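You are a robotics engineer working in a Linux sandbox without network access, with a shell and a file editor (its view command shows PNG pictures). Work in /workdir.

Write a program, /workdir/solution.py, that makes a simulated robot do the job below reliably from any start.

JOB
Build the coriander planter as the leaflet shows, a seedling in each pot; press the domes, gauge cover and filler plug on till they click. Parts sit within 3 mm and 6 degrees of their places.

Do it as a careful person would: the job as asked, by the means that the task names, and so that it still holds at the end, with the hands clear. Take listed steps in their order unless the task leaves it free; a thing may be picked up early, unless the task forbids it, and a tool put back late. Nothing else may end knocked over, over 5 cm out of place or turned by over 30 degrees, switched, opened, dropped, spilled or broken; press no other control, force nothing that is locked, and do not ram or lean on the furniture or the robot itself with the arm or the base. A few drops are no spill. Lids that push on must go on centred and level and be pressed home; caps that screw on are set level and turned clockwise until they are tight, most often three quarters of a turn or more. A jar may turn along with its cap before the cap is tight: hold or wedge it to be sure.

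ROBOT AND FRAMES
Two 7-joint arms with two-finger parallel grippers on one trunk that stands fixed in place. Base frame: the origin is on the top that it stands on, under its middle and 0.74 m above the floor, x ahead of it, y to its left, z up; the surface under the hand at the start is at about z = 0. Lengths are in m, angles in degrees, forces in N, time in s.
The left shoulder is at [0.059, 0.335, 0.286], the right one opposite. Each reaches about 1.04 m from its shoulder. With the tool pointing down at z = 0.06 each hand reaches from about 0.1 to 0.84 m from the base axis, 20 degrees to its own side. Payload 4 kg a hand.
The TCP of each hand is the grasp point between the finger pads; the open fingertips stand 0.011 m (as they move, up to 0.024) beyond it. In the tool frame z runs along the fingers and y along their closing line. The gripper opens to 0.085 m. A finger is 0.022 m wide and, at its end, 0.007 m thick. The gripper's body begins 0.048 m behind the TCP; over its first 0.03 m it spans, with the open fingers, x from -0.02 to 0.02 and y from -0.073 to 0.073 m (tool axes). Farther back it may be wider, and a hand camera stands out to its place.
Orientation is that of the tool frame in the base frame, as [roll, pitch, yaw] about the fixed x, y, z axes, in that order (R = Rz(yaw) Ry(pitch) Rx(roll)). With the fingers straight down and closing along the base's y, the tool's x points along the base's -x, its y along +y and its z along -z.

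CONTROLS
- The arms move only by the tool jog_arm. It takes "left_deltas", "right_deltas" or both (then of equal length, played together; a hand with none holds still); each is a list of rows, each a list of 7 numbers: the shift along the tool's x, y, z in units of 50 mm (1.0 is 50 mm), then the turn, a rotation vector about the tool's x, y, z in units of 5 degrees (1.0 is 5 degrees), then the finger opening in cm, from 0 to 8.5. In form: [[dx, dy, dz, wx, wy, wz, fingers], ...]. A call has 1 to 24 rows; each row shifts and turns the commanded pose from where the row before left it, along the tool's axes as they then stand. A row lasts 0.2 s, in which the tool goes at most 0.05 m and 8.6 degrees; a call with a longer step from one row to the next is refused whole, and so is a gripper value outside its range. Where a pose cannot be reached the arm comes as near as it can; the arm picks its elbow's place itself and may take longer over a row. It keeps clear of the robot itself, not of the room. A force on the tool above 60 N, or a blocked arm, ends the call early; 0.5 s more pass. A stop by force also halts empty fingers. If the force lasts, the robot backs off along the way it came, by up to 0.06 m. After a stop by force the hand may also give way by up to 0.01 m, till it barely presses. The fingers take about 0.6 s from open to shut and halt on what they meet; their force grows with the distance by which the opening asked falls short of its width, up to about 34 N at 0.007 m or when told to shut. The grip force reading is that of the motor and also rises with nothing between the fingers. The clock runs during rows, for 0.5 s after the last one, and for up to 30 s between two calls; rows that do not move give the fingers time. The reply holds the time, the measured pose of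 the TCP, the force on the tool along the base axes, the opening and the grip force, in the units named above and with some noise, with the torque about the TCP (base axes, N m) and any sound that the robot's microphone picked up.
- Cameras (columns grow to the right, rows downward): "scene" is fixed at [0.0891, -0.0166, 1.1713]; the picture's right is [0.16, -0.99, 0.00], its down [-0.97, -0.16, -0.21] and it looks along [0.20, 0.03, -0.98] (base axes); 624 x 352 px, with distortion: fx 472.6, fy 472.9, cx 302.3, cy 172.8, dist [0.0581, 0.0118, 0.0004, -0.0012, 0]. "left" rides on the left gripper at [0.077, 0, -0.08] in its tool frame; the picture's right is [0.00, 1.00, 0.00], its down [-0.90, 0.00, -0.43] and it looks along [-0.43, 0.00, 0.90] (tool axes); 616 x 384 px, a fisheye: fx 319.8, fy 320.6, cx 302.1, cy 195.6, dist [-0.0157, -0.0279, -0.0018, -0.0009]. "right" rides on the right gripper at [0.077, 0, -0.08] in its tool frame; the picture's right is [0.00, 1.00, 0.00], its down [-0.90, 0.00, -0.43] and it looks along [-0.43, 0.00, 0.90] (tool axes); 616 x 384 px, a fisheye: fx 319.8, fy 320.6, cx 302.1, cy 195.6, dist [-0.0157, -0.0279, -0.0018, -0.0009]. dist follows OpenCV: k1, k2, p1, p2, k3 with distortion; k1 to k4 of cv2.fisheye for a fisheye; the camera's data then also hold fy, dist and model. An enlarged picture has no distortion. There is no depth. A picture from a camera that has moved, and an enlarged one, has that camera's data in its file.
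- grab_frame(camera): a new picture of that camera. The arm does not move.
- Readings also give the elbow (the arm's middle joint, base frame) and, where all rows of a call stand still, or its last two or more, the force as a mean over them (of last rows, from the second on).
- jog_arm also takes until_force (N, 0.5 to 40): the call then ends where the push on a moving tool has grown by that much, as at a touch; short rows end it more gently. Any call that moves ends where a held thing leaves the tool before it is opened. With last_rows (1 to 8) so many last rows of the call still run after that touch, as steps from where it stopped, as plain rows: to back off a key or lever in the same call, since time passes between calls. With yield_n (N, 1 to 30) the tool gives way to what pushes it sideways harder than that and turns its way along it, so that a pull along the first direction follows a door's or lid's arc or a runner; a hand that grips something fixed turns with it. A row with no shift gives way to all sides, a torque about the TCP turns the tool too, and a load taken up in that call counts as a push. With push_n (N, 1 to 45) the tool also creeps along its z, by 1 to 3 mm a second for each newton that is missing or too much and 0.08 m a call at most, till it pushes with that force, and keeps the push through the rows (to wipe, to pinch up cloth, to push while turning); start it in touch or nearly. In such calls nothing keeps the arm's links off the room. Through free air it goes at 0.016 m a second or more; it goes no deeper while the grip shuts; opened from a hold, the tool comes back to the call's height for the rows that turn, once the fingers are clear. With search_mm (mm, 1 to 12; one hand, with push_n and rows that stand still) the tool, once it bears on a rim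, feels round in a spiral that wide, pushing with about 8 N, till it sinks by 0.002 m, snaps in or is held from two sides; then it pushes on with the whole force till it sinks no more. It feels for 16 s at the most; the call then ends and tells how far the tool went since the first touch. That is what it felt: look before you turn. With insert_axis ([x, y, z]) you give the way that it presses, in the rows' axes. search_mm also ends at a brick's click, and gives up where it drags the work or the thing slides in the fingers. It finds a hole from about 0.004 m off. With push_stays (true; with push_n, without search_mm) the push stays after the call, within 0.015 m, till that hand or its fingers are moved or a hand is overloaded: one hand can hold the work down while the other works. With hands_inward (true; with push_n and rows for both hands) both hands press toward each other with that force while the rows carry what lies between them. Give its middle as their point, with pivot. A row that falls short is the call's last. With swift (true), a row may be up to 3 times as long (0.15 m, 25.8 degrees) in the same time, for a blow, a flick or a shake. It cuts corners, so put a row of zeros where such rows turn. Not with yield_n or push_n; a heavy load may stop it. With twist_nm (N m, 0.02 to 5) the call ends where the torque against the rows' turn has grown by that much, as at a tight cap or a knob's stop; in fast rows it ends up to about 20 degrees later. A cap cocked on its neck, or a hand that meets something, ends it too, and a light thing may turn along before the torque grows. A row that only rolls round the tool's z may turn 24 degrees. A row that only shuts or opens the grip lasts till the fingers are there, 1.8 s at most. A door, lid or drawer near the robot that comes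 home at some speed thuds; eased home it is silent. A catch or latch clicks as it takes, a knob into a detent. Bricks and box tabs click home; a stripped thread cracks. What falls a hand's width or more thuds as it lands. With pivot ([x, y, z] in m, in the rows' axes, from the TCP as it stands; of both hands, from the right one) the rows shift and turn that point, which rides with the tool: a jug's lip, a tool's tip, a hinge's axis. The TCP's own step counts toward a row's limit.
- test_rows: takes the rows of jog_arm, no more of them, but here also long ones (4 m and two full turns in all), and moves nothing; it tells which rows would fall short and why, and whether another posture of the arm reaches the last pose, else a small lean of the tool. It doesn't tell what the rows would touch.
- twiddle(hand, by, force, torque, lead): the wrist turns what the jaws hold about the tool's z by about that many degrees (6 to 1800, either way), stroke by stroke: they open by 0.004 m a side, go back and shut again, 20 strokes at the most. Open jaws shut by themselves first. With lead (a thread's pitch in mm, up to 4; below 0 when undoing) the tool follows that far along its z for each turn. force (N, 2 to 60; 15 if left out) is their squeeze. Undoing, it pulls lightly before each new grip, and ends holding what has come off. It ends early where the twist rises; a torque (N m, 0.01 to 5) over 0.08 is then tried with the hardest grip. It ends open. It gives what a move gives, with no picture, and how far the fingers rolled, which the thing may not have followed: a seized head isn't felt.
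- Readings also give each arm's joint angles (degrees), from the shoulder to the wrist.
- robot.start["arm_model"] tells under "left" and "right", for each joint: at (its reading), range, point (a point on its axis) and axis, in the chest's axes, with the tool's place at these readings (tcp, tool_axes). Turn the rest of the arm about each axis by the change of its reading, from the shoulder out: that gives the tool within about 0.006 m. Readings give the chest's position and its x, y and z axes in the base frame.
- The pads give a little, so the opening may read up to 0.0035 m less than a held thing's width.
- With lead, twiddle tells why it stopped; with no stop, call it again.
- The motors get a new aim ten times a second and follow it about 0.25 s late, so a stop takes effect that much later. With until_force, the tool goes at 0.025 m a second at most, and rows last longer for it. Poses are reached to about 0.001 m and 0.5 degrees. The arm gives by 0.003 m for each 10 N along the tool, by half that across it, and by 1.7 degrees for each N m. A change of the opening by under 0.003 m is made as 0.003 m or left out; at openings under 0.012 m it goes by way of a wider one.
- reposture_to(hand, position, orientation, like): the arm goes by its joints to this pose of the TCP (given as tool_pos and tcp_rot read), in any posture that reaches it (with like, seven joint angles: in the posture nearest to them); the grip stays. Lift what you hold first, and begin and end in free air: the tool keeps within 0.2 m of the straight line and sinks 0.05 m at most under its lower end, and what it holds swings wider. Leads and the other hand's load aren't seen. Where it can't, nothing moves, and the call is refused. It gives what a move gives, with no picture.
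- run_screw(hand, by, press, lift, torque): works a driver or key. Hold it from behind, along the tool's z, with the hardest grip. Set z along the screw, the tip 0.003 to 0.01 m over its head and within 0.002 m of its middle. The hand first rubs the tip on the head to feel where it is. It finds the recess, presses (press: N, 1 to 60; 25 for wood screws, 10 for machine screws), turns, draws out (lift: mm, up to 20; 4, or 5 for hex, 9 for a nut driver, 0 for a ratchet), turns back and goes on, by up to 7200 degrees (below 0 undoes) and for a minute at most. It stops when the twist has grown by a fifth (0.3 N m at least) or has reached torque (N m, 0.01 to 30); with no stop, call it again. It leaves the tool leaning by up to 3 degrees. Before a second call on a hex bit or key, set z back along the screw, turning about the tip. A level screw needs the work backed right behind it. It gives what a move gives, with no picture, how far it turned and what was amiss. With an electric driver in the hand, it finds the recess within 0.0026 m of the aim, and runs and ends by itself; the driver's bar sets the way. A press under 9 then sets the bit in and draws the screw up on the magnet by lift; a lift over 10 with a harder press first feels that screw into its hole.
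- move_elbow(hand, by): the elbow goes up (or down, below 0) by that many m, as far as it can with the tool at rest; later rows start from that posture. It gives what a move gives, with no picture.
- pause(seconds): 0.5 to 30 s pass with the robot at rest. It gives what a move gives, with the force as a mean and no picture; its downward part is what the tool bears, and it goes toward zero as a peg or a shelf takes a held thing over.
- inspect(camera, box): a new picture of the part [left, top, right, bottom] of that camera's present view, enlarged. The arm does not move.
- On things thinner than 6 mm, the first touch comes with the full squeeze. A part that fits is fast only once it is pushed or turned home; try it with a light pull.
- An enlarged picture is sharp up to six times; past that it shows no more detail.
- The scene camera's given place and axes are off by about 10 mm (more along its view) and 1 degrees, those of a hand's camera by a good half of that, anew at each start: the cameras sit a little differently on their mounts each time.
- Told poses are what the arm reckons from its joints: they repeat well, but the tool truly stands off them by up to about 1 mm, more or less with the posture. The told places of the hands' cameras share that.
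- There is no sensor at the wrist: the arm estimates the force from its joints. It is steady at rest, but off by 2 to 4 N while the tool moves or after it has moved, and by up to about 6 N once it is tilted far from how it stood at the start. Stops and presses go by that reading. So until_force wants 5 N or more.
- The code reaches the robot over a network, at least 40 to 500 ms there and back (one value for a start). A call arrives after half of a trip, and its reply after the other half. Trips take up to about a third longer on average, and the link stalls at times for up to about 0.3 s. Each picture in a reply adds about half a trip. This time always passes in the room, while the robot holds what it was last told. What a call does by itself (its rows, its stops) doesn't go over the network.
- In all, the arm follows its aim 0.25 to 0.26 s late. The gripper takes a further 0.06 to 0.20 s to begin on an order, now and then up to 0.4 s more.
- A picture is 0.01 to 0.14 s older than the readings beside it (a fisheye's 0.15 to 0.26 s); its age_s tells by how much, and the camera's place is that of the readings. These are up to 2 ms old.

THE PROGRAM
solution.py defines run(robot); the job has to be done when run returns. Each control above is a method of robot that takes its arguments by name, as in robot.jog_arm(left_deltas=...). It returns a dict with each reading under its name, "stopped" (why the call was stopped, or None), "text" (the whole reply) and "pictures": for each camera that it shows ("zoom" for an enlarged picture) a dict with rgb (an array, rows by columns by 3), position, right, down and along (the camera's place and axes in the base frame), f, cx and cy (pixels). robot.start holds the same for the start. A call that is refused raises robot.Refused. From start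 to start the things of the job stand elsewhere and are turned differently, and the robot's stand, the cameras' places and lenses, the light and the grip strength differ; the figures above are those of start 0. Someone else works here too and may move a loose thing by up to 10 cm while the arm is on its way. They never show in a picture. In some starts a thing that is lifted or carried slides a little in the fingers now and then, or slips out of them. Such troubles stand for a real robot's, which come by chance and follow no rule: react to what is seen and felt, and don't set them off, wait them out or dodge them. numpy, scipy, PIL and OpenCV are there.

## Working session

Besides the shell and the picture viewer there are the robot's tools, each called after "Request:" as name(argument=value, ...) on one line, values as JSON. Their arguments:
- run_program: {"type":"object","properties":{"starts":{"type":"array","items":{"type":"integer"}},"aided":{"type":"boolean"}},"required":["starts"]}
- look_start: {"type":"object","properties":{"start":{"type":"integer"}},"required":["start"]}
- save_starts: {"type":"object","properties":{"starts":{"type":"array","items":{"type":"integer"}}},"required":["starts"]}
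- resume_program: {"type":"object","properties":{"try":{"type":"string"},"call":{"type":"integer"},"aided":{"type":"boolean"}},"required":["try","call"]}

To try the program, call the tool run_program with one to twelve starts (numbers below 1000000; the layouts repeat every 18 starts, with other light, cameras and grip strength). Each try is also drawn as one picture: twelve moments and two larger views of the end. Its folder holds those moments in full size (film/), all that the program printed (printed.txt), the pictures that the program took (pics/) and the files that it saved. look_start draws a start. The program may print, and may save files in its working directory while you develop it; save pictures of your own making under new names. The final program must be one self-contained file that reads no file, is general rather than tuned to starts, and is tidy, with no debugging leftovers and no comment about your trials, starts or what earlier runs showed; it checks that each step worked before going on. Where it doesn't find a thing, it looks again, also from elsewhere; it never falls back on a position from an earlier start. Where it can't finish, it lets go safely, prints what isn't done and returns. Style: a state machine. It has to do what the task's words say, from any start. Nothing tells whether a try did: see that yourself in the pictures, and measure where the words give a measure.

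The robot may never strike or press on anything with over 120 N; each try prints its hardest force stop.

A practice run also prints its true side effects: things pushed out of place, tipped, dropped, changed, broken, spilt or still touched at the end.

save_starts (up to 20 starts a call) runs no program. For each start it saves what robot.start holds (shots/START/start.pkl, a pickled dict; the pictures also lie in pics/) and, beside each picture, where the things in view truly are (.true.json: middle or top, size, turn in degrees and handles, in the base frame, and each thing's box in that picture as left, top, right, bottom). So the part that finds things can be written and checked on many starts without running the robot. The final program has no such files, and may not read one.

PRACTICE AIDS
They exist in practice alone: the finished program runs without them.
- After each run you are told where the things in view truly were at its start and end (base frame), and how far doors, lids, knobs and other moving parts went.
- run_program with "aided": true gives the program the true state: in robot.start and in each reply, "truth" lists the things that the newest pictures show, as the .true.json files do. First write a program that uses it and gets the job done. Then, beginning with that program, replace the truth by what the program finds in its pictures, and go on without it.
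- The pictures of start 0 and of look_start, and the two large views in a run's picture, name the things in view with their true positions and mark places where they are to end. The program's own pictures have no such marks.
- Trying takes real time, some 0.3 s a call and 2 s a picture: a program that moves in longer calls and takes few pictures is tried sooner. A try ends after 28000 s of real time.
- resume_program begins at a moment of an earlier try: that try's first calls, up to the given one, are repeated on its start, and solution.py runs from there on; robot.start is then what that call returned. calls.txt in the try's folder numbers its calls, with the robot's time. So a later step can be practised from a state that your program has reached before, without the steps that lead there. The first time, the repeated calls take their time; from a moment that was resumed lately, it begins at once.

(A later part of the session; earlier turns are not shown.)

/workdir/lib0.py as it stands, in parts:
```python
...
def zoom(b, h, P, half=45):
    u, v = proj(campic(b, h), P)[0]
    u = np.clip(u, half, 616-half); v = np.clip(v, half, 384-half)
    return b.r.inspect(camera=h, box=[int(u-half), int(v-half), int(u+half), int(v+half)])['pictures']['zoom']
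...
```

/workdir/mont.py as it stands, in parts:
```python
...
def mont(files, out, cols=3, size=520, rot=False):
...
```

Request:
run_program(starts=[140,141,142,143,144,145,146,147,148,149,150,151])

```text
start 140: the program ran to its end; ended at 1458 s after 705 calls; force stops 0; side effects: none; picture: runs/031_start140/film.png
truly, at the start (base frame, m): planter deck middle [0.455, 0.015, 0.028], turned -90.0 degrees; clay wick middle [0.392, -0.225, 0.03], turned 143.0 degrees; plant pot middle [0.134, 0.392, 0.023], turned -90.0 degrees; coriander seedling middle [0.503, 0.264, 0.059], turned 77.0 degrees; clay wick middle [0.17, -0.052, 0.018], turned -107.0 degrees; plant pot middle [0.194, 0.256, 0.038], turned -118.0 degrees; coriander seedling middle [0.445, 0.224, 0.059], turned 10.0 degrees; clay wick middle [0.158, -0.163, 0.006], turned 85.0 degrees; plant pot middle [0.524, 0.396, 0.038], turned 100.0 degrees; coriander seedling middle [0.404, 0.451, 0.047], turned -77.0 degrees; clay wick middle [0.381, -0.383, 0.03], turned -39.0 degrees; plant pot middle [0.399, 0.365, 0.038], turned 74.0 degrees; coriander seedling middle [0.341, 0.233, 0.059], turned -87.0 degrees; gauge float middle [0.27, -0.37, 0.067], turned -90.0 degrees; plant dome middle [0.165, -0.402, 0.033], turned 96.0 degrees; plant dome middle [0.174, -0.235, 0.034], turned -96.0 degrees
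truly, at the end (base frame, m): planter deck middle [0.29, 0.016, 0.09], turned -90.0 degrees; clay wick middle [0.29, 0.009, 0.036], turned -173.0 degrees; plant pot middle [0.289, -0.056, 0.077], turned 121.0 degrees; coriander seedling middle [0.29, 0.01, 0.102], turned 16.0 degrees; clay wick middle [0.29, 0.075, 0.036], turned -132.0 degrees; plant pot middle [0.291, 0.011, 0.077], turned -130.0 degrees; coriander seedling middle [0.289, 0.074, 0.102], turned -19.0 degrees; clay wick middle [0.29, -0.057, 0.036], turned 154.0 degrees; plant pot middle [0.29, 0.143, 0.077], turned 43.0 degrees; coriander seedling middle [0.288, -0.056, 0.102], turned 170.0 degrees; clay wick middle [0.29, 0.142, 0.036], turned 63.0 degrees; plant pot middle [0.29, 0.075, 0.077], turned 34.0 degrees; coriander seedling middle [0.29, 0.143, 0.102], turned -107.0 degrees; gauge float middle [0.314, -0.12, 0.073], turned -30.0 degrees; plant dome middle [0.29, 0.143, 0.13], turned -139.0 degrees; plant dome middle [0.289, -0.056, 0.13], turned 153.0 degrees
The planter is built.

start 141: the program ran to its end; ended at 1554 s after 729 calls; force stops 0; side effects: none; picture: runs/031_start141/film.png
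truly, at the start (base frame, m): planter deck middle [0.455, -0.085, 0.028], turned -90.0 degrees; clay wick middle [0.235, -0.291, 0.03], turned -172.0 degrees; plant pot middle [0.195, 0.152, 0.038], turned -83.0 degrees; coriander seedling middle [0.12, 0.034, 0.018], turned -93.0 degrees; clay wick middle [0.317, -0.28, 0.03], turned 180.0 degrees; plant pot middle [0.214, 0.333, 0.038], turned -65.0 degrees; coriander seedling middle [0.25, 0.219, 0.059], turned 118.0 degrees; clay wick middle [0.285, -0.424, 0.03], turned 41.0 degrees; plant pot middle [0.429, 0.167, 0.038], turned -74.0 degrees; coriander seedling middle [0.51, 0.35, 0.047], turned -95.0 degrees; clay wick middle [0.451, -0.306, 0.03], turned 114.0 degrees; plant pot middle [0.298, 0.393, 0.023], turned 47.0 degrees; coriander seedling middle [0.442, 0.255, 0.059], turned -31.0 degrees; gauge float middle [0.27, -0.47, 0.067], turned -90.0 degrees; plant dome middle [0.231, -0.354, 0.038], turned -52.0 degrees; plant dome middle [0.318, -0.335, 0.051], turned -90.0 degrees
truly, at the end (base frame, m): planter deck middle [0.291, -0.084, 0.09], turned -90.0 degrees; clay wick middle [0.29, -0.157, 0.036], turned -149.0 degrees; plant pot middle [0.292, -0.023, 0.077], turned -90.0 degrees; coriander seedling middle [0.291, -0.158, 0.102], turned 124.0 degrees; plant pot middle [0.291, -0.088, 0.077], turned -74.0 degrees; coriander seedling middle [0.29, -0.088, 0.102], turned 78.0 degrees; clay wick middle [0.29, -0.025, 0.036], turned 115.0 degrees; plant pot middle [0.291, 0.043, 0.077], turned -110.0 degrees; coriander seedling middle [0.292, -0.023, 0.102], turned -165.0 degrees; clay wick middle [0.29, 0.041, 0.036], turned 177.0 degrees; plant pot middle [0.29, -0.157, 0.077], turned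 -49.0 degrees; coriander seedling middle [0.29, 0.042, 0.102], turned -77.0 degrees; gauge float middle [0.314, -0.221, 0.073], turned -114.0 degrees; plant dome middle [0.29, -0.157, 0.13], turned 54.0 degrees; plant dome middle [0.291, 0.043, 0.13], turned -32.0 degrees; plant dome middle [0.292, -0.023, 0.13], turned -62.0 degrees
carry: the right arm took another posture than planned
The planter is built.

start 142: the program ran to its end; ended at 1717 s after 820 calls; force stops 0; side effects: none; picture: runs/031_start142/film.png
truly, at the start (base frame, m): planter deck middle [0.455, 0.015, 0.028], turned -90.0 degrees; clay wick middle [0.346, -0.418, 0.018], turned -180.0 degrees; plant pot middle [0.129, 0.265, 0.023], turned 62.0 degrees; coriander seedling middle [0.195, 0.129, 0.059], turned 102.0 degrees; clay wick middle [0.206, -0.344, 0.03], turned -130.0 degrees; plant pot middle [0.318, 0.275, 0.038], turned -90.0 degrees; coriander seedling middle [0.505, 0.347, 0.059], turned -1.0 degrees; clay wick middle [0.353, -0.319, 0.03], turned 172.0 degrees; plant pot middle [0.488, 0.256, 0.038], turned -89.0 degrees; coriander seedling middle [0.265, 0.497, 0.018], turned -173.0 degrees; clay wick middle [0.452, -0.185, 0.03], turned -29.0 degrees; plant pot middle [0.39, 0.364, 0.038], turned -178.0 degrees; coriander seedling middle [0.124, 0.417, 0.018], turned 87.0 degrees; gauge float middle [0.27, -0.37, 0.067], turned -90.0 degrees; plant dome middle [0.515, -0.527, 0.026], turned 129.0 degrees; plant dome middle [0.07, -0.233, 0.026], turned 172.0 degrees
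truly, at the end (base frame, m): planter deck middle [0.29, 0.015, 0.09], turned -90.0 degrees; clay wick middle [0.291, 0.009, 0.036], turned -91.0 degrees; plant pot middle [0.289, -0.056, 0.077], turned 115.0 degrees; coriander seedling middle [0.289, 0.072, 0.102], turned 67.0 degrees; clay wick middle [0.29, -0.057, 0.036], turned -160.0 degrees; plant pot middle [0.291, 0.008, 0.077], turned -111.0 degrees; coriander seedling middle [0.289, 0.141, 0.102], turned -41.0 degrees; clay wick middle [0.291, 0.076, 0.036], turned -122.0 degrees; plant pot middle [0.291, 0.14, 0.077], turned -115.0 degrees; coriander seedling middle [0.292, 0.008, 0.102], turned -9.0 degrees; clay wick middle [0.29, 0.142, 0.036], turned -2.0 degrees; plant pot middle [0.29, 0.074, 0.077], turned 104.0 degrees; coriander seedling middle [0.29, -0.055, 0.102], turned 133.0 degrees; gauge float middle [0.315, -0.121, 0.073], turned 11.0 degrees; plant dome middle [0.291, 0.14, 0.13], turned 164.0 degrees; plant dome middle [0.289, -0.056, 0.13], turned -97.0 degrees
The planter is built.

start 143: the program ran to its end; ended at 1955 s after 940 calls; force stops 0; side effects: none; picture: runs/031_start143/film.png
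truly, at the start (base frame, m): planter deck middle [0.455, 0.015, 0.028], turned -90.0 degrees; clay wick middle [0.504, -0.3, 0.03], turned -154.0 degrees; plant pot middle [0.263, 0.253, 0.038], turned 158.0 degrees; coriander seedling middle [0.171, 0.247, 0.047], turned 77.0 degrees; clay wick middle [0.174, -0.31, 0.018], turned 138.0 degrees; plant pot middle [0.498, 0.479, 0.023], turned 5.0 degrees; coriander seedling middle [0.318, 0.433, 0.059], turned 127.0 degrees; clay wick middle [0.331, -0.437, 0.006], turned 9.0 degrees; plant pot middle [0.373, 0.294, 0.038], turned -30.0 degrees; coriander seedling middle [0.416, 0.504, 0.018], turned 177.0 degrees; clay wick middle [0.493, -0.397, 0.03], turned 3.0 degrees; plant pot middle [0.496, 0.234, 0.038], turned -104.0 degrees; coriander seedling middle [0.226, 0.374, 0.059], turned -110.0 degrees; gauge float middle [0.27, -0.37, 0.067], turned -90.0 degrees; plant dome middle [0.188, -0.253, 0.038], turned 57.0 degrees; plant dome middle [0.37, -0.24, 0.038], turned -152.0 degrees
truly, at the end (base frame, m): planter deck middle [0.29, 0.015, 0.09], turned -90.0 degrees; clay wick middle [0.29, 0.141, 0.036], turned -109.0 degrees; plant pot middle [0.291, 0.01, 0.077], turned 129.0 degrees; coriander seedling middle [0.29, 0.143, 0.102], turned 28.0 degrees; clay wick middle [0.291, -0.057, 0.036], turned 114.0 degrees; plant pot middle [0.289, -0.057, 0.077], turned -96.0 degrees; coriander seedling middle [0.292, 0.009, 0.102], turned 82.0 degrees; clay wick middle [0.291, 0.01, 0.036], turned -7.0 degrees; plant pot middle [0.29, 0.076, 0.077], turned -95.0 degrees; coriander seedling middle [0.289, -0.055, 0.102], turned 9.0 degrees; clay wick middle [0.291, 0.076, 0.036], turned 59.0 degrees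; plant pot middle [0.291, 0.142, 0.077], turned -156.0 degrees; coriander seedling middle [0.29, 0.077, 0.102], turned -140.0 degrees; gauge float middle [0.315, -0.12, 0.073], turned -22.0 degrees; plant dome middle [0.29, 0.076, 0.13], turned 85.0 degrees; plant dome middle [0.291, 0.01, 0.13], turned 131.0 degrees
reach: the right arm finds no way to the wick
reach: the left arm finds no way to the wick
reach: the right arm took another posture than planned
carry: the left hand lost its part
The planter is built.

start 144: the program ran to its end; ended at 1904 s after 740 calls; force stops 0; side effects: none; picture: runs/031_start144/film.png
truly, at the start (base frame, m): planter deck middle [0.439, 0.048, 0.028], turned 98.0 degrees; clay wick middle [0.226, -0.239, 0.03], turned 12.0 degrees; plant pot middle [0.194, 0.265, 0.038], turned -1.0 degrees; coriander seedling middle [0.378, 0.454, 0.047], turned -69.0 degrees; clay wick middle [0.329, -0.269, 0.03], turned 135.0 degrees; plant pot middle [0.309, 0.496, 0.023], turned 143.0 degrees; coriander seedling middle [0.322, 0.309, 0.059], turned -42.0 degrees; clay wick middle [0.371, -0.239, 0.03], turned -15.0 degrees; plant pot middle [0.478, 0.295, 0.038], turned -30.0 degrees; coriander seedling middle [0.21, 0.356, 0.059], turned -150.0 degrees; clay wick middle [0.425, -0.226, 0.03], turned 179.0 degrees; plant pot middle [0.471, 0.493, 0.023], turned -179.0 degrees; coriander seedling middle [0.386, 0.341, 0.059], turned 99.0 degrees; gauge float middle [0.27, -0.37, 0.067], turned -90.0 degrees; plant dome middle [0.212, -0.425, 0.033], turned 35.0 degrees; plant dome middle [0.197, -0.299, 0.038], turned -167.0 degrees
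truly, at the end (base frame, m): planter deck middle [0.29, 0.015, 0.09], turned -90.0 degrees; clay wick middle [0.29, -0.057, 0.036], turned 2.0 degrees; plant pot middle [0.289, 0.074, 0.077], turned -107.0 degrees; coriander seedling middle [0.288, 0.074, 0.102], turned -172.0 degrees; clay wick middle [0.289, 0.01, 0.036], turned -157.0 degrees; plant pot middle [0.292, 0.009, 0.077], turned -90.0 degrees; coriander seedling middle [0.292, 0.009, 0.102], turned -123.0 degrees; clay wick middle [0.29, 0.142, 0.036], turned 63.0 degrees; plant pot middle [0.291, 0.142, 0.077], turned -54.0 degrees; coriander seedling middle [0.29, -0.058, 0.102], turned 146.0 degrees; clay wick middle [0.29, 0.076, 0.036], turned -134.0 degrees; plant pot middle [0.292, -0.058, 0.077], turned 118.0 degrees; coriander seedling middle [0.29, 0.142, 0.102], turned 63.0 degrees; gauge float middle [0.315, -0.12, 0.073], turned 0.0 degrees; plant dome middle [0.292, -0.058, 0.13], turned 47.0 degrees; plant dome middle [0.292, 0.009, 0.13], turned -168.0 degrees
The planter is built.

start 145: the program ran to its end; ended at 1766 s after 816 calls; force stops 0; side effects: none; picture: runs/031_start145/film.png
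truly, at the start (base frame, m): planter deck middle [0.418, 0.062, 0.028], turned -89.0 degrees; clay wick middle [0.179, -0.342, 0.018], turned 144.0 degrees; plant pot middle [0.144, 0.215, 0.023], turned -89.0 degrees; coriander seedling middle [0.238, 0.306, 0.059], turned -148.0 degrees; clay wick middle [0.226, -0.38, 0.03], turned 32.0 degrees; plant pot middle [0.496, 0.396, 0.038], turned 92.0 degrees; coriander seedling middle [0.287, 0.506, 0.018], turned 12.0 degrees; clay wick middle [0.308, -0.333, 0.03], turned 159.0 degrees; plant pot middle [0.17, 0.328, 0.026], turned 177.0 degrees; coriander seedling middle [0.518, 0.307, 0.059], turned -39.0 degrees; clay wick middle [0.372, -0.291, 0.03], turned 0.0 degrees; plant pot middle [0.439, 0.3, 0.038], turned -32.0 degrees; coriander seedling middle [0.366, 0.419, 0.059], turned 4.0 degrees; gauge float middle [0.27, -0.37, 0.067], turned -90.0 degrees; plant dome middle [0.216, -0.212, 0.038], turned -141.0 degrees; plant dome middle [0.313, -0.244, 0.038], turned -105.0 degrees
truly, at the end (base frame, m): planter deck middle [0.29, 0.016, 0.09], turned -90.0 degrees; clay wick middle [0.291, 0.009, 0.036], turned -71.0 degrees; plant pot middle [0.291, -0.056, 0.077], turned 168.0 degrees; coriander seedling middle [0.291, 0.01, 0.102], turned -141.0 degrees; clay wick middle [0.291, -0.057, 0.036], turned 31.0 degrees; plant pot middle [0.292, 0.142, 0.077], turned 52.0 degrees; coriander seedling middle [0.291, -0.055, 0.102], turned -167.0 degrees; clay wick middle [0.29, 0.075, 0.036], turned -157.0 degrees; plant pot middle [0.29, 0.01, 0.077], turned 143.0 degrees; coriander seedling middle [0.29, 0.142, 0.102], turned -87.0 degrees; clay wick middle [0.29, 0.142, 0.036], turned 34.0 degrees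; plant pot middle [0.291, 0.076, 0.077], turned -123.0 degrees; coriander seedling middle [0.292, 0.076, 0.102], turned -102.0 degrees; gauge float middle [0.315, -0.121, 0.073], turned -4.0 degrees; plant dome middle [0.29, 0.01, 0.13], turned -7.0 degrees; plant dome middle [0.291, -0.056, 0.13], turned -80.0 degrees
grasp: the dome is not where it was seen
The planter is built.

start 146: the program ran to its end; ended at 2139 s after 888 calls; force stops 0; side effects: none; picture: runs/031_start146/film.png
truly, at the start (base frame, m): planter deck middle [0.405, -0.035, 0.028], turned -90.0 degrees; clay wick middle [0.296, -0.289, 0.03], turned 11.0 degrees; plant pot middle [0.08, 0.231, 0.023], turned -116.0 degrees; coriander seedling middle [0.235, 0.236, 0.059], turned -127.0 degrees; clay wick middle [0.251, -0.399, 0.03], turned -24.0 degrees; plant pot middle [0.463, 0.448, 0.023], turned -4.0 degrees; coriander seedling middle [0.227, 0.312, 0.059], turned -76.0 degrees; clay wick middle [0.306, -0.332, 0.03], turned -90.0 degrees; plant pot middle [0.351, 0.225, 0.038], turned -90.0 degrees; coriander seedling middle [0.277, 0.18, 0.059], turned 176.0 degrees; clay wick middle [0.293, -0.37, 0.03], turned -34.0 degrees; plant pot middle [0.472, 0.238, 0.038], turned -167.0 degrees; coriander seedling middle [0.386, 0.384, 0.059], turned -33.0 degrees; gauge float middle [0.22, -0.42, 0.067], turned -90.0 degrees; plant dome middle [0.229, -0.277, 0.038], turned 134.0 degrees; plant dome middle [0.089, -0.469, 0.026], turned -152.0 degrees
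truly, at the end (base frame, m): planter deck middle [0.24, -0.036, 0.09], turned -90.0 degrees; clay wick middle [0.241, 0.024, 0.036], turned 27.0 degrees; plant pot middle [0.24, -0.109, 0.077], turned 22.0 degrees; coriander seedling middle [0.24, -0.045, 0.102], turned -146.0 degrees; clay wick middle [0.241, -0.042, 0.036], turned 100.0 degrees; plant pot middle [0.24, -0.043, 0.077], turned 104.0 degrees; coriander seedling middle [0.242, -0.109, 0.102], turned -108.0 degrees; clay wick middle [0.24, 0.09, 0.036], turned -54.0 degrees; plant pot middle [0.24, 0.024, 0.077], turned -115.0 degrees; coriander seedling middle [0.239, 0.023, 0.102], turned 110.0 degrees; clay wick middle [0.241, -0.108, 0.036], turned 68.0 degrees; plant pot middle [0.241, 0.092, 0.077], turned 145.0 degrees; coriander seedling middle [0.24, 0.091, 0.102], turned -134.0 degrees; gauge float middle [0.265, -0.172, 0.073], turned -5.0 degrees; plant dome middle [0.241, 0.092, 0.13], turned -144.0 degrees; plant dome middle [0.24, 0.024, 0.13], turned -40.0 degrees
grasp: the right hand lost its part
The planter is built.

start 147: the program ran to its end; ended at 1851 s after 815 calls; force stops 0; side effects: none; picture: runs/031_start147/film.png
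truly, at the start (base frame, m): planter deck middle [0.455, 0.015, 0.028], turned -90.0 degrees; clay wick middle [0.385, -0.181, 0.03], turned 104.0 degrees; plant pot middle [0.313, 0.488, 0.023], turned 23.0 degrees; coriander seedling middle [0.175, 0.18, 0.047], turned -77.0 degrees; clay wick middle [0.173, -0.361, 0.018], turned 36.0 degrees; plant pot middle [0.278, 0.298, 0.038], turned 47.0 degrees; coriander seedling middle [0.459, 0.371, 0.059], turned -90.0 degrees; clay wick middle [0.356, -0.421, 0.018], turned -128.0 degrees; plant pot middle [0.391, 0.303, 0.038], turned -108.0 degrees; coriander seedling middle [0.129, 0.26, 0.018], turned -92.0 degrees; clay wick middle [0.377, -0.115, 0.03], turned 45.0 degrees; plant pot middle [0.484, 0.275, 0.038], turned -90.0 degrees; coriander seedling middle [0.592, 0.398, 0.018], turned -92.0 degrees; gauge float middle [0.27, -0.37, 0.067], turned -90.0 degrees; plant dome middle [0.447, -0.341, 0.038], turned 106.0 degrees; plant dome middle [0.174, -0.025, 0.035], turned 76.0 degrees
truly, at the end (base frame, m): planter deck middle [0.289, 0.015, 0.09], turned -90.0 degrees; clay wick middle [0.289, 0.076, 0.036], turned 109.0 degrees; plant pot middle [0.29, -0.058, 0.077], turned -18.0 degrees; coriander seedling middle [0.291, 0.076, 0.102], turned -72.0 degrees; plant pot middle [0.288, 0.01, 0.077], turned 61.0 degrees; coriander seedling middle [0.288, 0.141, 0.102], turned -157.0 degrees; clay wick middle [0.29, 0.142, 0.036], turned -85.0 degrees; plant pot middle [0.29, 0.075, 0.077], turned -114.0 degrees; coriander seedling middle [0.292, -0.057, 0.102], turned -20.0 degrees; clay wick middle [0.288, 0.009, 0.036], turned 68.0 degrees; plant pot middle [0.289, 0.141, 0.077], turned -117.0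 degrees; coriander seedling middle [0.289, 0.01, 0.102], turned 164.0 degrees; gauge float middle [0.312, -0.121, 0.073], turned 9.0 degrees; plant dome middle [0.29, 0.075, 0.13], turned -152.0 degrees; plant dome middle [0.29, -0.058, 0.13], turned 85.0 degrees; plant dome middle [0.288, 0.01, 0.13], turned 172.0 degrees
The planter is built.

start 148: the program ran to its end; ended at 1676 s after 724 calls; force stops 0; side effects: none; picture: runs/031_start148/film.png
truly, at the start (base frame, m): planter deck middle [0.455, -0.085, 0.028], turned -90.0 degrees; clay wick middle [0.305, -0.441, 0.03], turned 28.0 degrees; plant pot middle [0.422, 0.297, 0.038], turned 111.0 degrees; coriander seedling middle [0.339, 0.165, 0.059], turned 173.0 degrees; clay wick middle [0.203, -0.257, 0.03], turned 8.0 degrees; plant pot middle [0.146, 0.369, 0.023], turned -179.0 degrees; coriander seedling middle [0.125, 0.023, 0.018], turned 95.0 degrees; clay wick middle [0.377, -0.134, 0.03], turned 166.0 degrees; plant pot middle [0.331, 0.322, 0.038], turned -56.0 degrees; coriander seedling middle [0.504, 0.351, 0.047], turned -10.0 degrees; clay wick middle [0.295, -0.277, 0.03], turned 30.0 degrees; plant pot middle [0.406, 0.184, 0.038], turned -2.0 degrees; coriander seedling middle [0.512, 0.217, 0.059], turned -146.0 degrees; gauge float middle [0.27, -0.47, 0.067], turned -90.0 degrees; plant dome middle [0.188, -0.459, 0.038], turned 80.0 degrees; plant dome middle [0.318, -0.335, 0.051], turned -90.0 degrees
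truly, at the end (base frame, m): planter deck middle [0.291, -0.085, 0.09], turned -90.0 degrees; clay wick middle [0.291, -0.025, 0.036], turned 139.0 degrees; plant pot middle [0.292, 0.042, 0.077], turned 47.0 degrees; coriander seedling middle [0.293, 0.042, 0.102], turned 122.0 degrees; clay wick middle [0.291, -0.09, 0.036], turned 32.0 degrees; plant pot middle [0.291, -0.156, 0.077], turned -87.0 degrees; coriander seedling middle [0.293, -0.156, 0.102], turned -164.0 degrees; clay wick middle [0.291, 0.042, 0.036], turned -137.0 degrees; plant pot middle [0.292, -0.092, 0.077], turned -137.0 degrees; coriander seedling middle [0.289, -0.023, 0.102], turned -64.0 degrees; plant pot middle [0.289, -0.025, 0.077], turned 19.0 degrees; coriander seedling middle [0.293, -0.092, 0.102], turned 121.0 degrees; gauge float middle [0.315, -0.222, 0.073], turned -41.0 degrees; plant dome middle [0.291, -0.156, 0.13], turned -158.0 degrees; plant dome middle [0.289, -0.025, 0.13], turned -94.0 degrees; plant dome middle [0.292, -0.092, 0.13], turned 83.0 degrees
insert: the dome does not go in
The planter is built.

start 149: the program ran to its end; ended at 1991 s after 876 calls; force stops 0; side effects: none; picture: runs/031_start149/film.png
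truly, at the start (base frame, m): planter deck middle [0.455, 0.015, 0.028], turned -90.0 degrees; clay wick middle [0.268, -0.25, 0.03], turned 36.0 degrees; plant pot middle [0.137, 0.357, 0.023], turned -84.0 degrees; coriander seedling middle [0.128, 0.185, 0.018], turned 91.0 degrees; clay wick middle [0.172, -0.044, 0.006], turned 90.0 degrees; plant pot middle [0.424, 0.491, 0.023], turned -3.0 degrees; coriander seedling middle [0.462, 0.36, 0.059], turned 52.0 degrees; clay wick middle [0.248, -0.22, 0.03], turned -139.0 degrees; plant pot middle [0.379, 0.306, 0.038], turned 160.0 degrees; coriander seedling middle [0.347, 0.38, 0.059], turned 180.0 degrees; clay wick middle [0.297, -0.339, 0.03], turned 75.0 degrees; plant pot middle [0.275, 0.369, 0.038], turned 92.0 degrees; coriander seedling middle [0.481, 0.216, 0.059], turned -177.0 degrees; gauge float middle [0.27, -0.37, 0.067], turned -90.0 degrees; plant dome middle [0.443, -0.248, 0.038], turned 103.0 degrees; plant dome middle [0.148, -0.33, 0.026], turned -160.0 degrees
truly, at the end (base frame, m): planter deck middle [0.29, 0.015, 0.09], turned -90.0 degrees; clay wick middle [0.291, 0.074, 0.036], turned 43.0 degrees; plant pot middle [0.289, -0.057, 0.077], turned 101.0 degrees; coriander seedling middle [0.289, -0.057, 0.102], turned -13.0 degrees; clay wick middle [0.29, -0.058, 0.036], turned 0.0 degrees; plant pot middle [0.291, 0.076, 0.077], turned -56.0 degrees; coriander seedling middle [0.291, 0.075, 0.102], turned -24.0 degrees; clay wick middle [0.291, 0.14, 0.036], turned -153.0 degrees; plant pot middle [0.291, 0.142, 0.077], turned 90.0 degrees; coriander seedling middle [0.287, 0.01, 0.102], turned 96.0 degrees; clay wick middle [0.291, 0.009, 0.036], turned 120.0 degrees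; plant pot middle [0.288, 0.01, 0.077], turned 130.0 degrees; coriander seedling middle [0.289, 0.141, 0.102], turned 154.0 degrees; gauge float middle [0.315, -0.122, 0.073], turned 4.0 degrees; plant dome middle [0.291, 0.142, 0.13], turned -123.0 degrees; plant dome middle [0.289, -0.057, 0.13], turned 97.0 degrees
The planter is built.

start 150: the program ran to its end; ended at 1909 s after 819 calls; force stops 0; side effects: none; picture: runs/031_start150/film.png
truly, at the start (base frame, m): planter deck middle [0.455, -0.085, 0.028], turned -90.0 degrees; clay wick middle [0.171, -0.438, 0.018], turned -39.0 degrees; plant pot middle [0.27, 0.169, 0.038], turned -66.0 degrees; coriander seedling middle [0.142, 0.26, 0.018], turned -54.0 degrees; clay wick middle [0.549, -0.319, 0.018], turned 83.0 degrees; plant pot middle [0.476, 0.263, 0.038], turned -92.0 degrees; coriander seedling middle [0.449, 0.405, 0.018], turned -7.0 degrees; clay wick middle [0.221, -0.467, 0.03], turned 90.0 degrees; plant pot middle [0.156, -0.076, 0.023], turned -47.0 degrees; coriander seedling middle [0.261, 0.397, 0.018], turned -2.0 degrees; clay wick middle [0.233, -0.279, 0.03], turned -50.0 degrees; plant pot middle [0.486, 0.154, 0.038], turned -90.0 degrees; coriander seedling middle [0.387, 0.351, 0.047], turned -154.0 degrees; gauge float middle [0.27, -0.47, 0.067], turned -90.0 degrees; plant dome middle [0.096, -0.14, 0.026], turned 14.0 degrees; plant dome middle [0.305, -0.297, 0.038], turned -5.0 degrees
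truly, at the end (base frame, m): planter deck middle [0.29, -0.084, 0.09], turned -90.0 degrees; clay wick middle [0.291, -0.09, 0.036], turned -47.0 degrees; plant pot middle [0.292, -0.091, 0.077], turned 16.0 degrees; coriander seedling middle [0.289, -0.155, 0.102], turned 179.0 degrees; clay wick middle [0.29, 0.042, 0.036], turned 134.0 degrees; plant pot middle [0.29, -0.025, 0.077], turned -129.0 degrees; coriander seedling middle [0.292, -0.089, 0.102], turned 66.0 degrees; clay wick middle [0.291, -0.157, 0.036], turned 138.0 degrees; plant pot middle [0.29, -0.155, 0.077], turned -19.0 degrees; coriander seedling middle [0.289, -0.024, 0.102], turned 140.0 degrees; plant pot middle [0.289, 0.041, 0.077], turned -101.0 degrees; coriander seedling middle [0.29, 0.043, 0.102], turned 167.0 degrees; gauge float middle [0.314, -0.221, 0.073], turned -39.0 degrees; plant dome middle [0.292, -0.091, 0.13], turned -23.0 degrees; plant dome middle [0.289, 0.041, 0.13], turned -133.0 degrees; plant dome middle [0.29, -0.155, 0.13], turned 49.0 degrees
grasp: the fingers missed the pot
The planter is built.

start 151: the program ran to its end; ended at 1427 s after 654 calls; force stops 0; side effects: none; picture: runs/031_start151/film.png
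truly, at the start (base frame, m): planter deck middle [0.424, -0.056, 0.028], turned 87.0 degrees; clay wick middle [0.261, -0.323, 0.03], turned 64.0 degrees; plant pot middle [0.226, 0.23, 0.038], turned -150.0 degrees; coriander seedling middle [0.354, 0.321, 0.059], turned 3.0 degrees; clay wick middle [0.509, -0.402, 0.03], turned 17.0 degrees; plant pot middle [0.293, 0.153, 0.038], turned -2.0 degrees; coriander seedling middle [0.46, 0.324, 0.059], turned -172.0 degrees; clay wick middle [0.303, -0.52, 0.018], turned 56.0 degrees; plant pot middle [0.289, 0.33, 0.038], turned 3.0 degrees; coriander seedling middle [0.405, 0.166, 0.059], turned -87.0 degrees; clay wick middle [0.499, -0.26, 0.03], turned 39.0 degrees; plant pot middle [0.418, 0.24, 0.038], turned -10.0 degrees; coriander seedling middle [0.515, 0.24, 0.059], turned 89.0 degrees; gauge float middle [0.27, -0.47, 0.067], turned -90.0 degrees; plant dome middle [0.145, -0.409, 0.026], turned 130.0 degrees; plant dome middle [0.318, -0.335, 0.051], turned -90.0 degrees
truly, at the end (base frame, m): planter deck middle [0.29, -0.084, 0.09], turned -90.0 degrees; clay wick middle [0.291, -0.156, 0.036], turned 91.0 degrees; plant pot middle [0.291, -0.089, 0.077], turned -126.0 degrees; coriander seedling middle [0.289, -0.157, 0.102], turned -85.0 degrees; clay wick middle [0.29, -0.09, 0.036], turned 111.0 degrees; plant pot middle [0.29, -0.023, 0.077], turned -28.0 degrees; coriander seedling middle [0.29, -0.089, 0.102], turned 110.0 degrees; clay wick middle [0.29, -0.024, 0.036], turned -167.0 degrees; plant pot middle [0.29, -0.156, 0.077], turned -57.0 degrees; coriander seedling middle [0.291, 0.043, 0.102], turned -115.0 degrees; clay wick middle [0.29, 0.041, 0.036], turned 122.0 degrees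; plant pot middle [0.291, 0.043, 0.077], turned -76.0 degrees; coriander seedling middle [0.289, -0.024, 0.102], turned 24.0 degrees; gauge float middle [0.315, -0.22, 0.073], turned -32.0 degrees; plant dome middle [0.291, -0.089, 0.13], turned 88.0 degrees; plant dome middle [0.291, 0.043, 0.13], turned -44.0 degrees
The planter is built.
```

```bash
cd /workdir; ls runs/031_start140 runs/031_start140/film; ls runs/031_start140/pics | tail -6; tail -12 runs/031_start140/calls.txt | cut -c1-260; cat mont.py
```

```text
runs/031_start140:
calls.txt
film
film.png
pics
printed.txt
solution.py

runs/031_start140/film:
00_0s.png
01_60s.png
02_102s.png
03_195s.png
04_282s.png
05_352s.png
06_490s.png
07_615s.png
08_848s.png
09_1177s.png
10_1305s.png
11_1458s.png
740_zoom.json
740_zoom.png
746_zoom.json
746_zoom.png
756_zoom.json
756_zoom.png
694 1438.3 s jog_arm
695 1438.4 s inspect
696 1439.7 s jog_arm
697 1441.2 s jog_arm
698 1445.8 s jog_arm
699 1448.8 s jog_arm
700 1449.6 s jog_arm
701 1450.4 s jog_arm
702 1451.6 s jog_arm
703 1453.5 s jog_arm
704 1453.6 s inspect
705 1457.7 s jog_arm
import sys, cv2, numpy as np
def mont(files, out, cols=3, size=520, rot=False):
    ims=[]
    for f in files:
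        im=cv2.imread(f) if isinstance(f,str) else f
        if rot: im=im[::-1,::-1].copy()
        s=size/im.shape[1]
        im=cv2.resize(im,(size,int(im.shape[0]*s)),interpolation=cv2.INTER_AREA if s<1 else cv2.INTER_CUBIC)
        if isinstance(f,str): cv2.putText(im,f.split('/')[-1][:-4],(5,18),0,0.55,(0,0,255),2)
        ims.append(im)
    H=max(i.shape[0] for i in ims)
    ims=[np.pad(i,((0,H-i.shape[0]),(0,0),(0,0))) for i in ims]
    while len(ims)%cols: ims.append(np.zeros_like(ims[0]))
    cv2.imwrite(out,np.vstack([np.hstack(ims[i:i+cols]) for i in range(0,len(ims),cols)]))
if __name__=='__main__':
    mont(sys.argv[4:], sys.argv[1], int(sys.argv[2]), abs(int(sys.argv[3])), int(sys.argv[3])<0)
```

View /workdir/runs/031_start148/film.png

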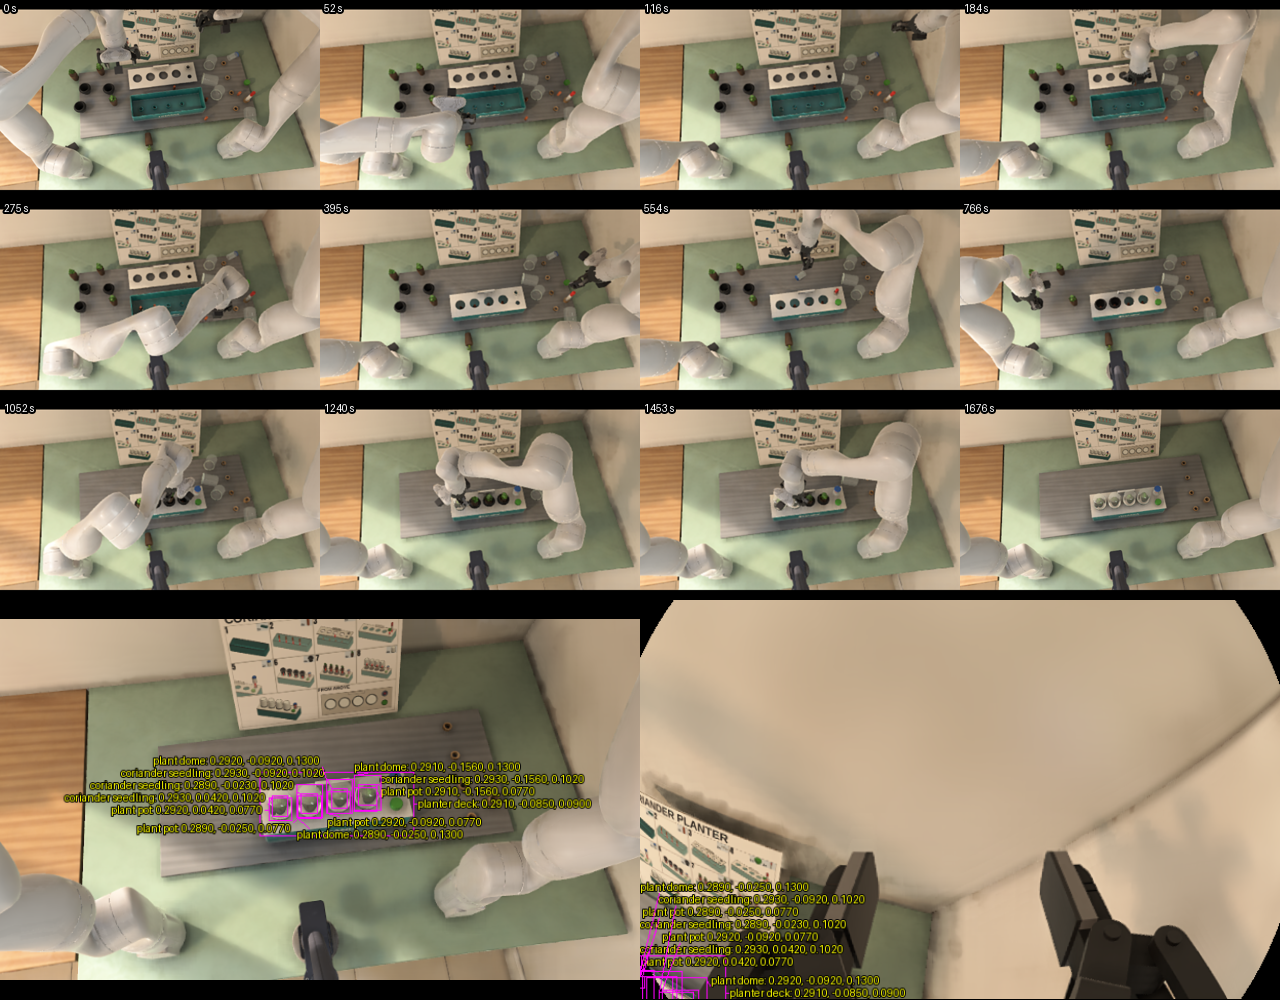

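```bash
cd /workdir && python3 - <<'EOF'
import glob, cv2, numpy as np
from mont import mont
ims=[];ims2=[]
for s in range(140,152):
    f=sorted(glob.glob(f'runs/031_start{s}/film/*.png'))[-1]
    im=cv2.imread(f); 
    if s==140: print(im.shape)
    cv2.putText(im,str(s),(5,30),0,1,(0,0,255),2); ims.append(im)
    p=sorted(glob.glob(f'runs/031_start{s}/pics/*zoom.png'),key=lambda x:int(x.split('/')[-1].split('_')[0]))[-1]
    im=cv2.imread(p); im=np.clip(im*max(1,120/im.mean()),0,255).astype(np.uint8); cv2.putText(im,str(s),(5,30),0,1,(0,0,255),2); ims2.append(im)
mont(ims,'tmp/ends.jpg',3,624); mont(ims2,'tmp/last.jpg',4,480)
EOF
```

```text
(400, 640, 3)
```

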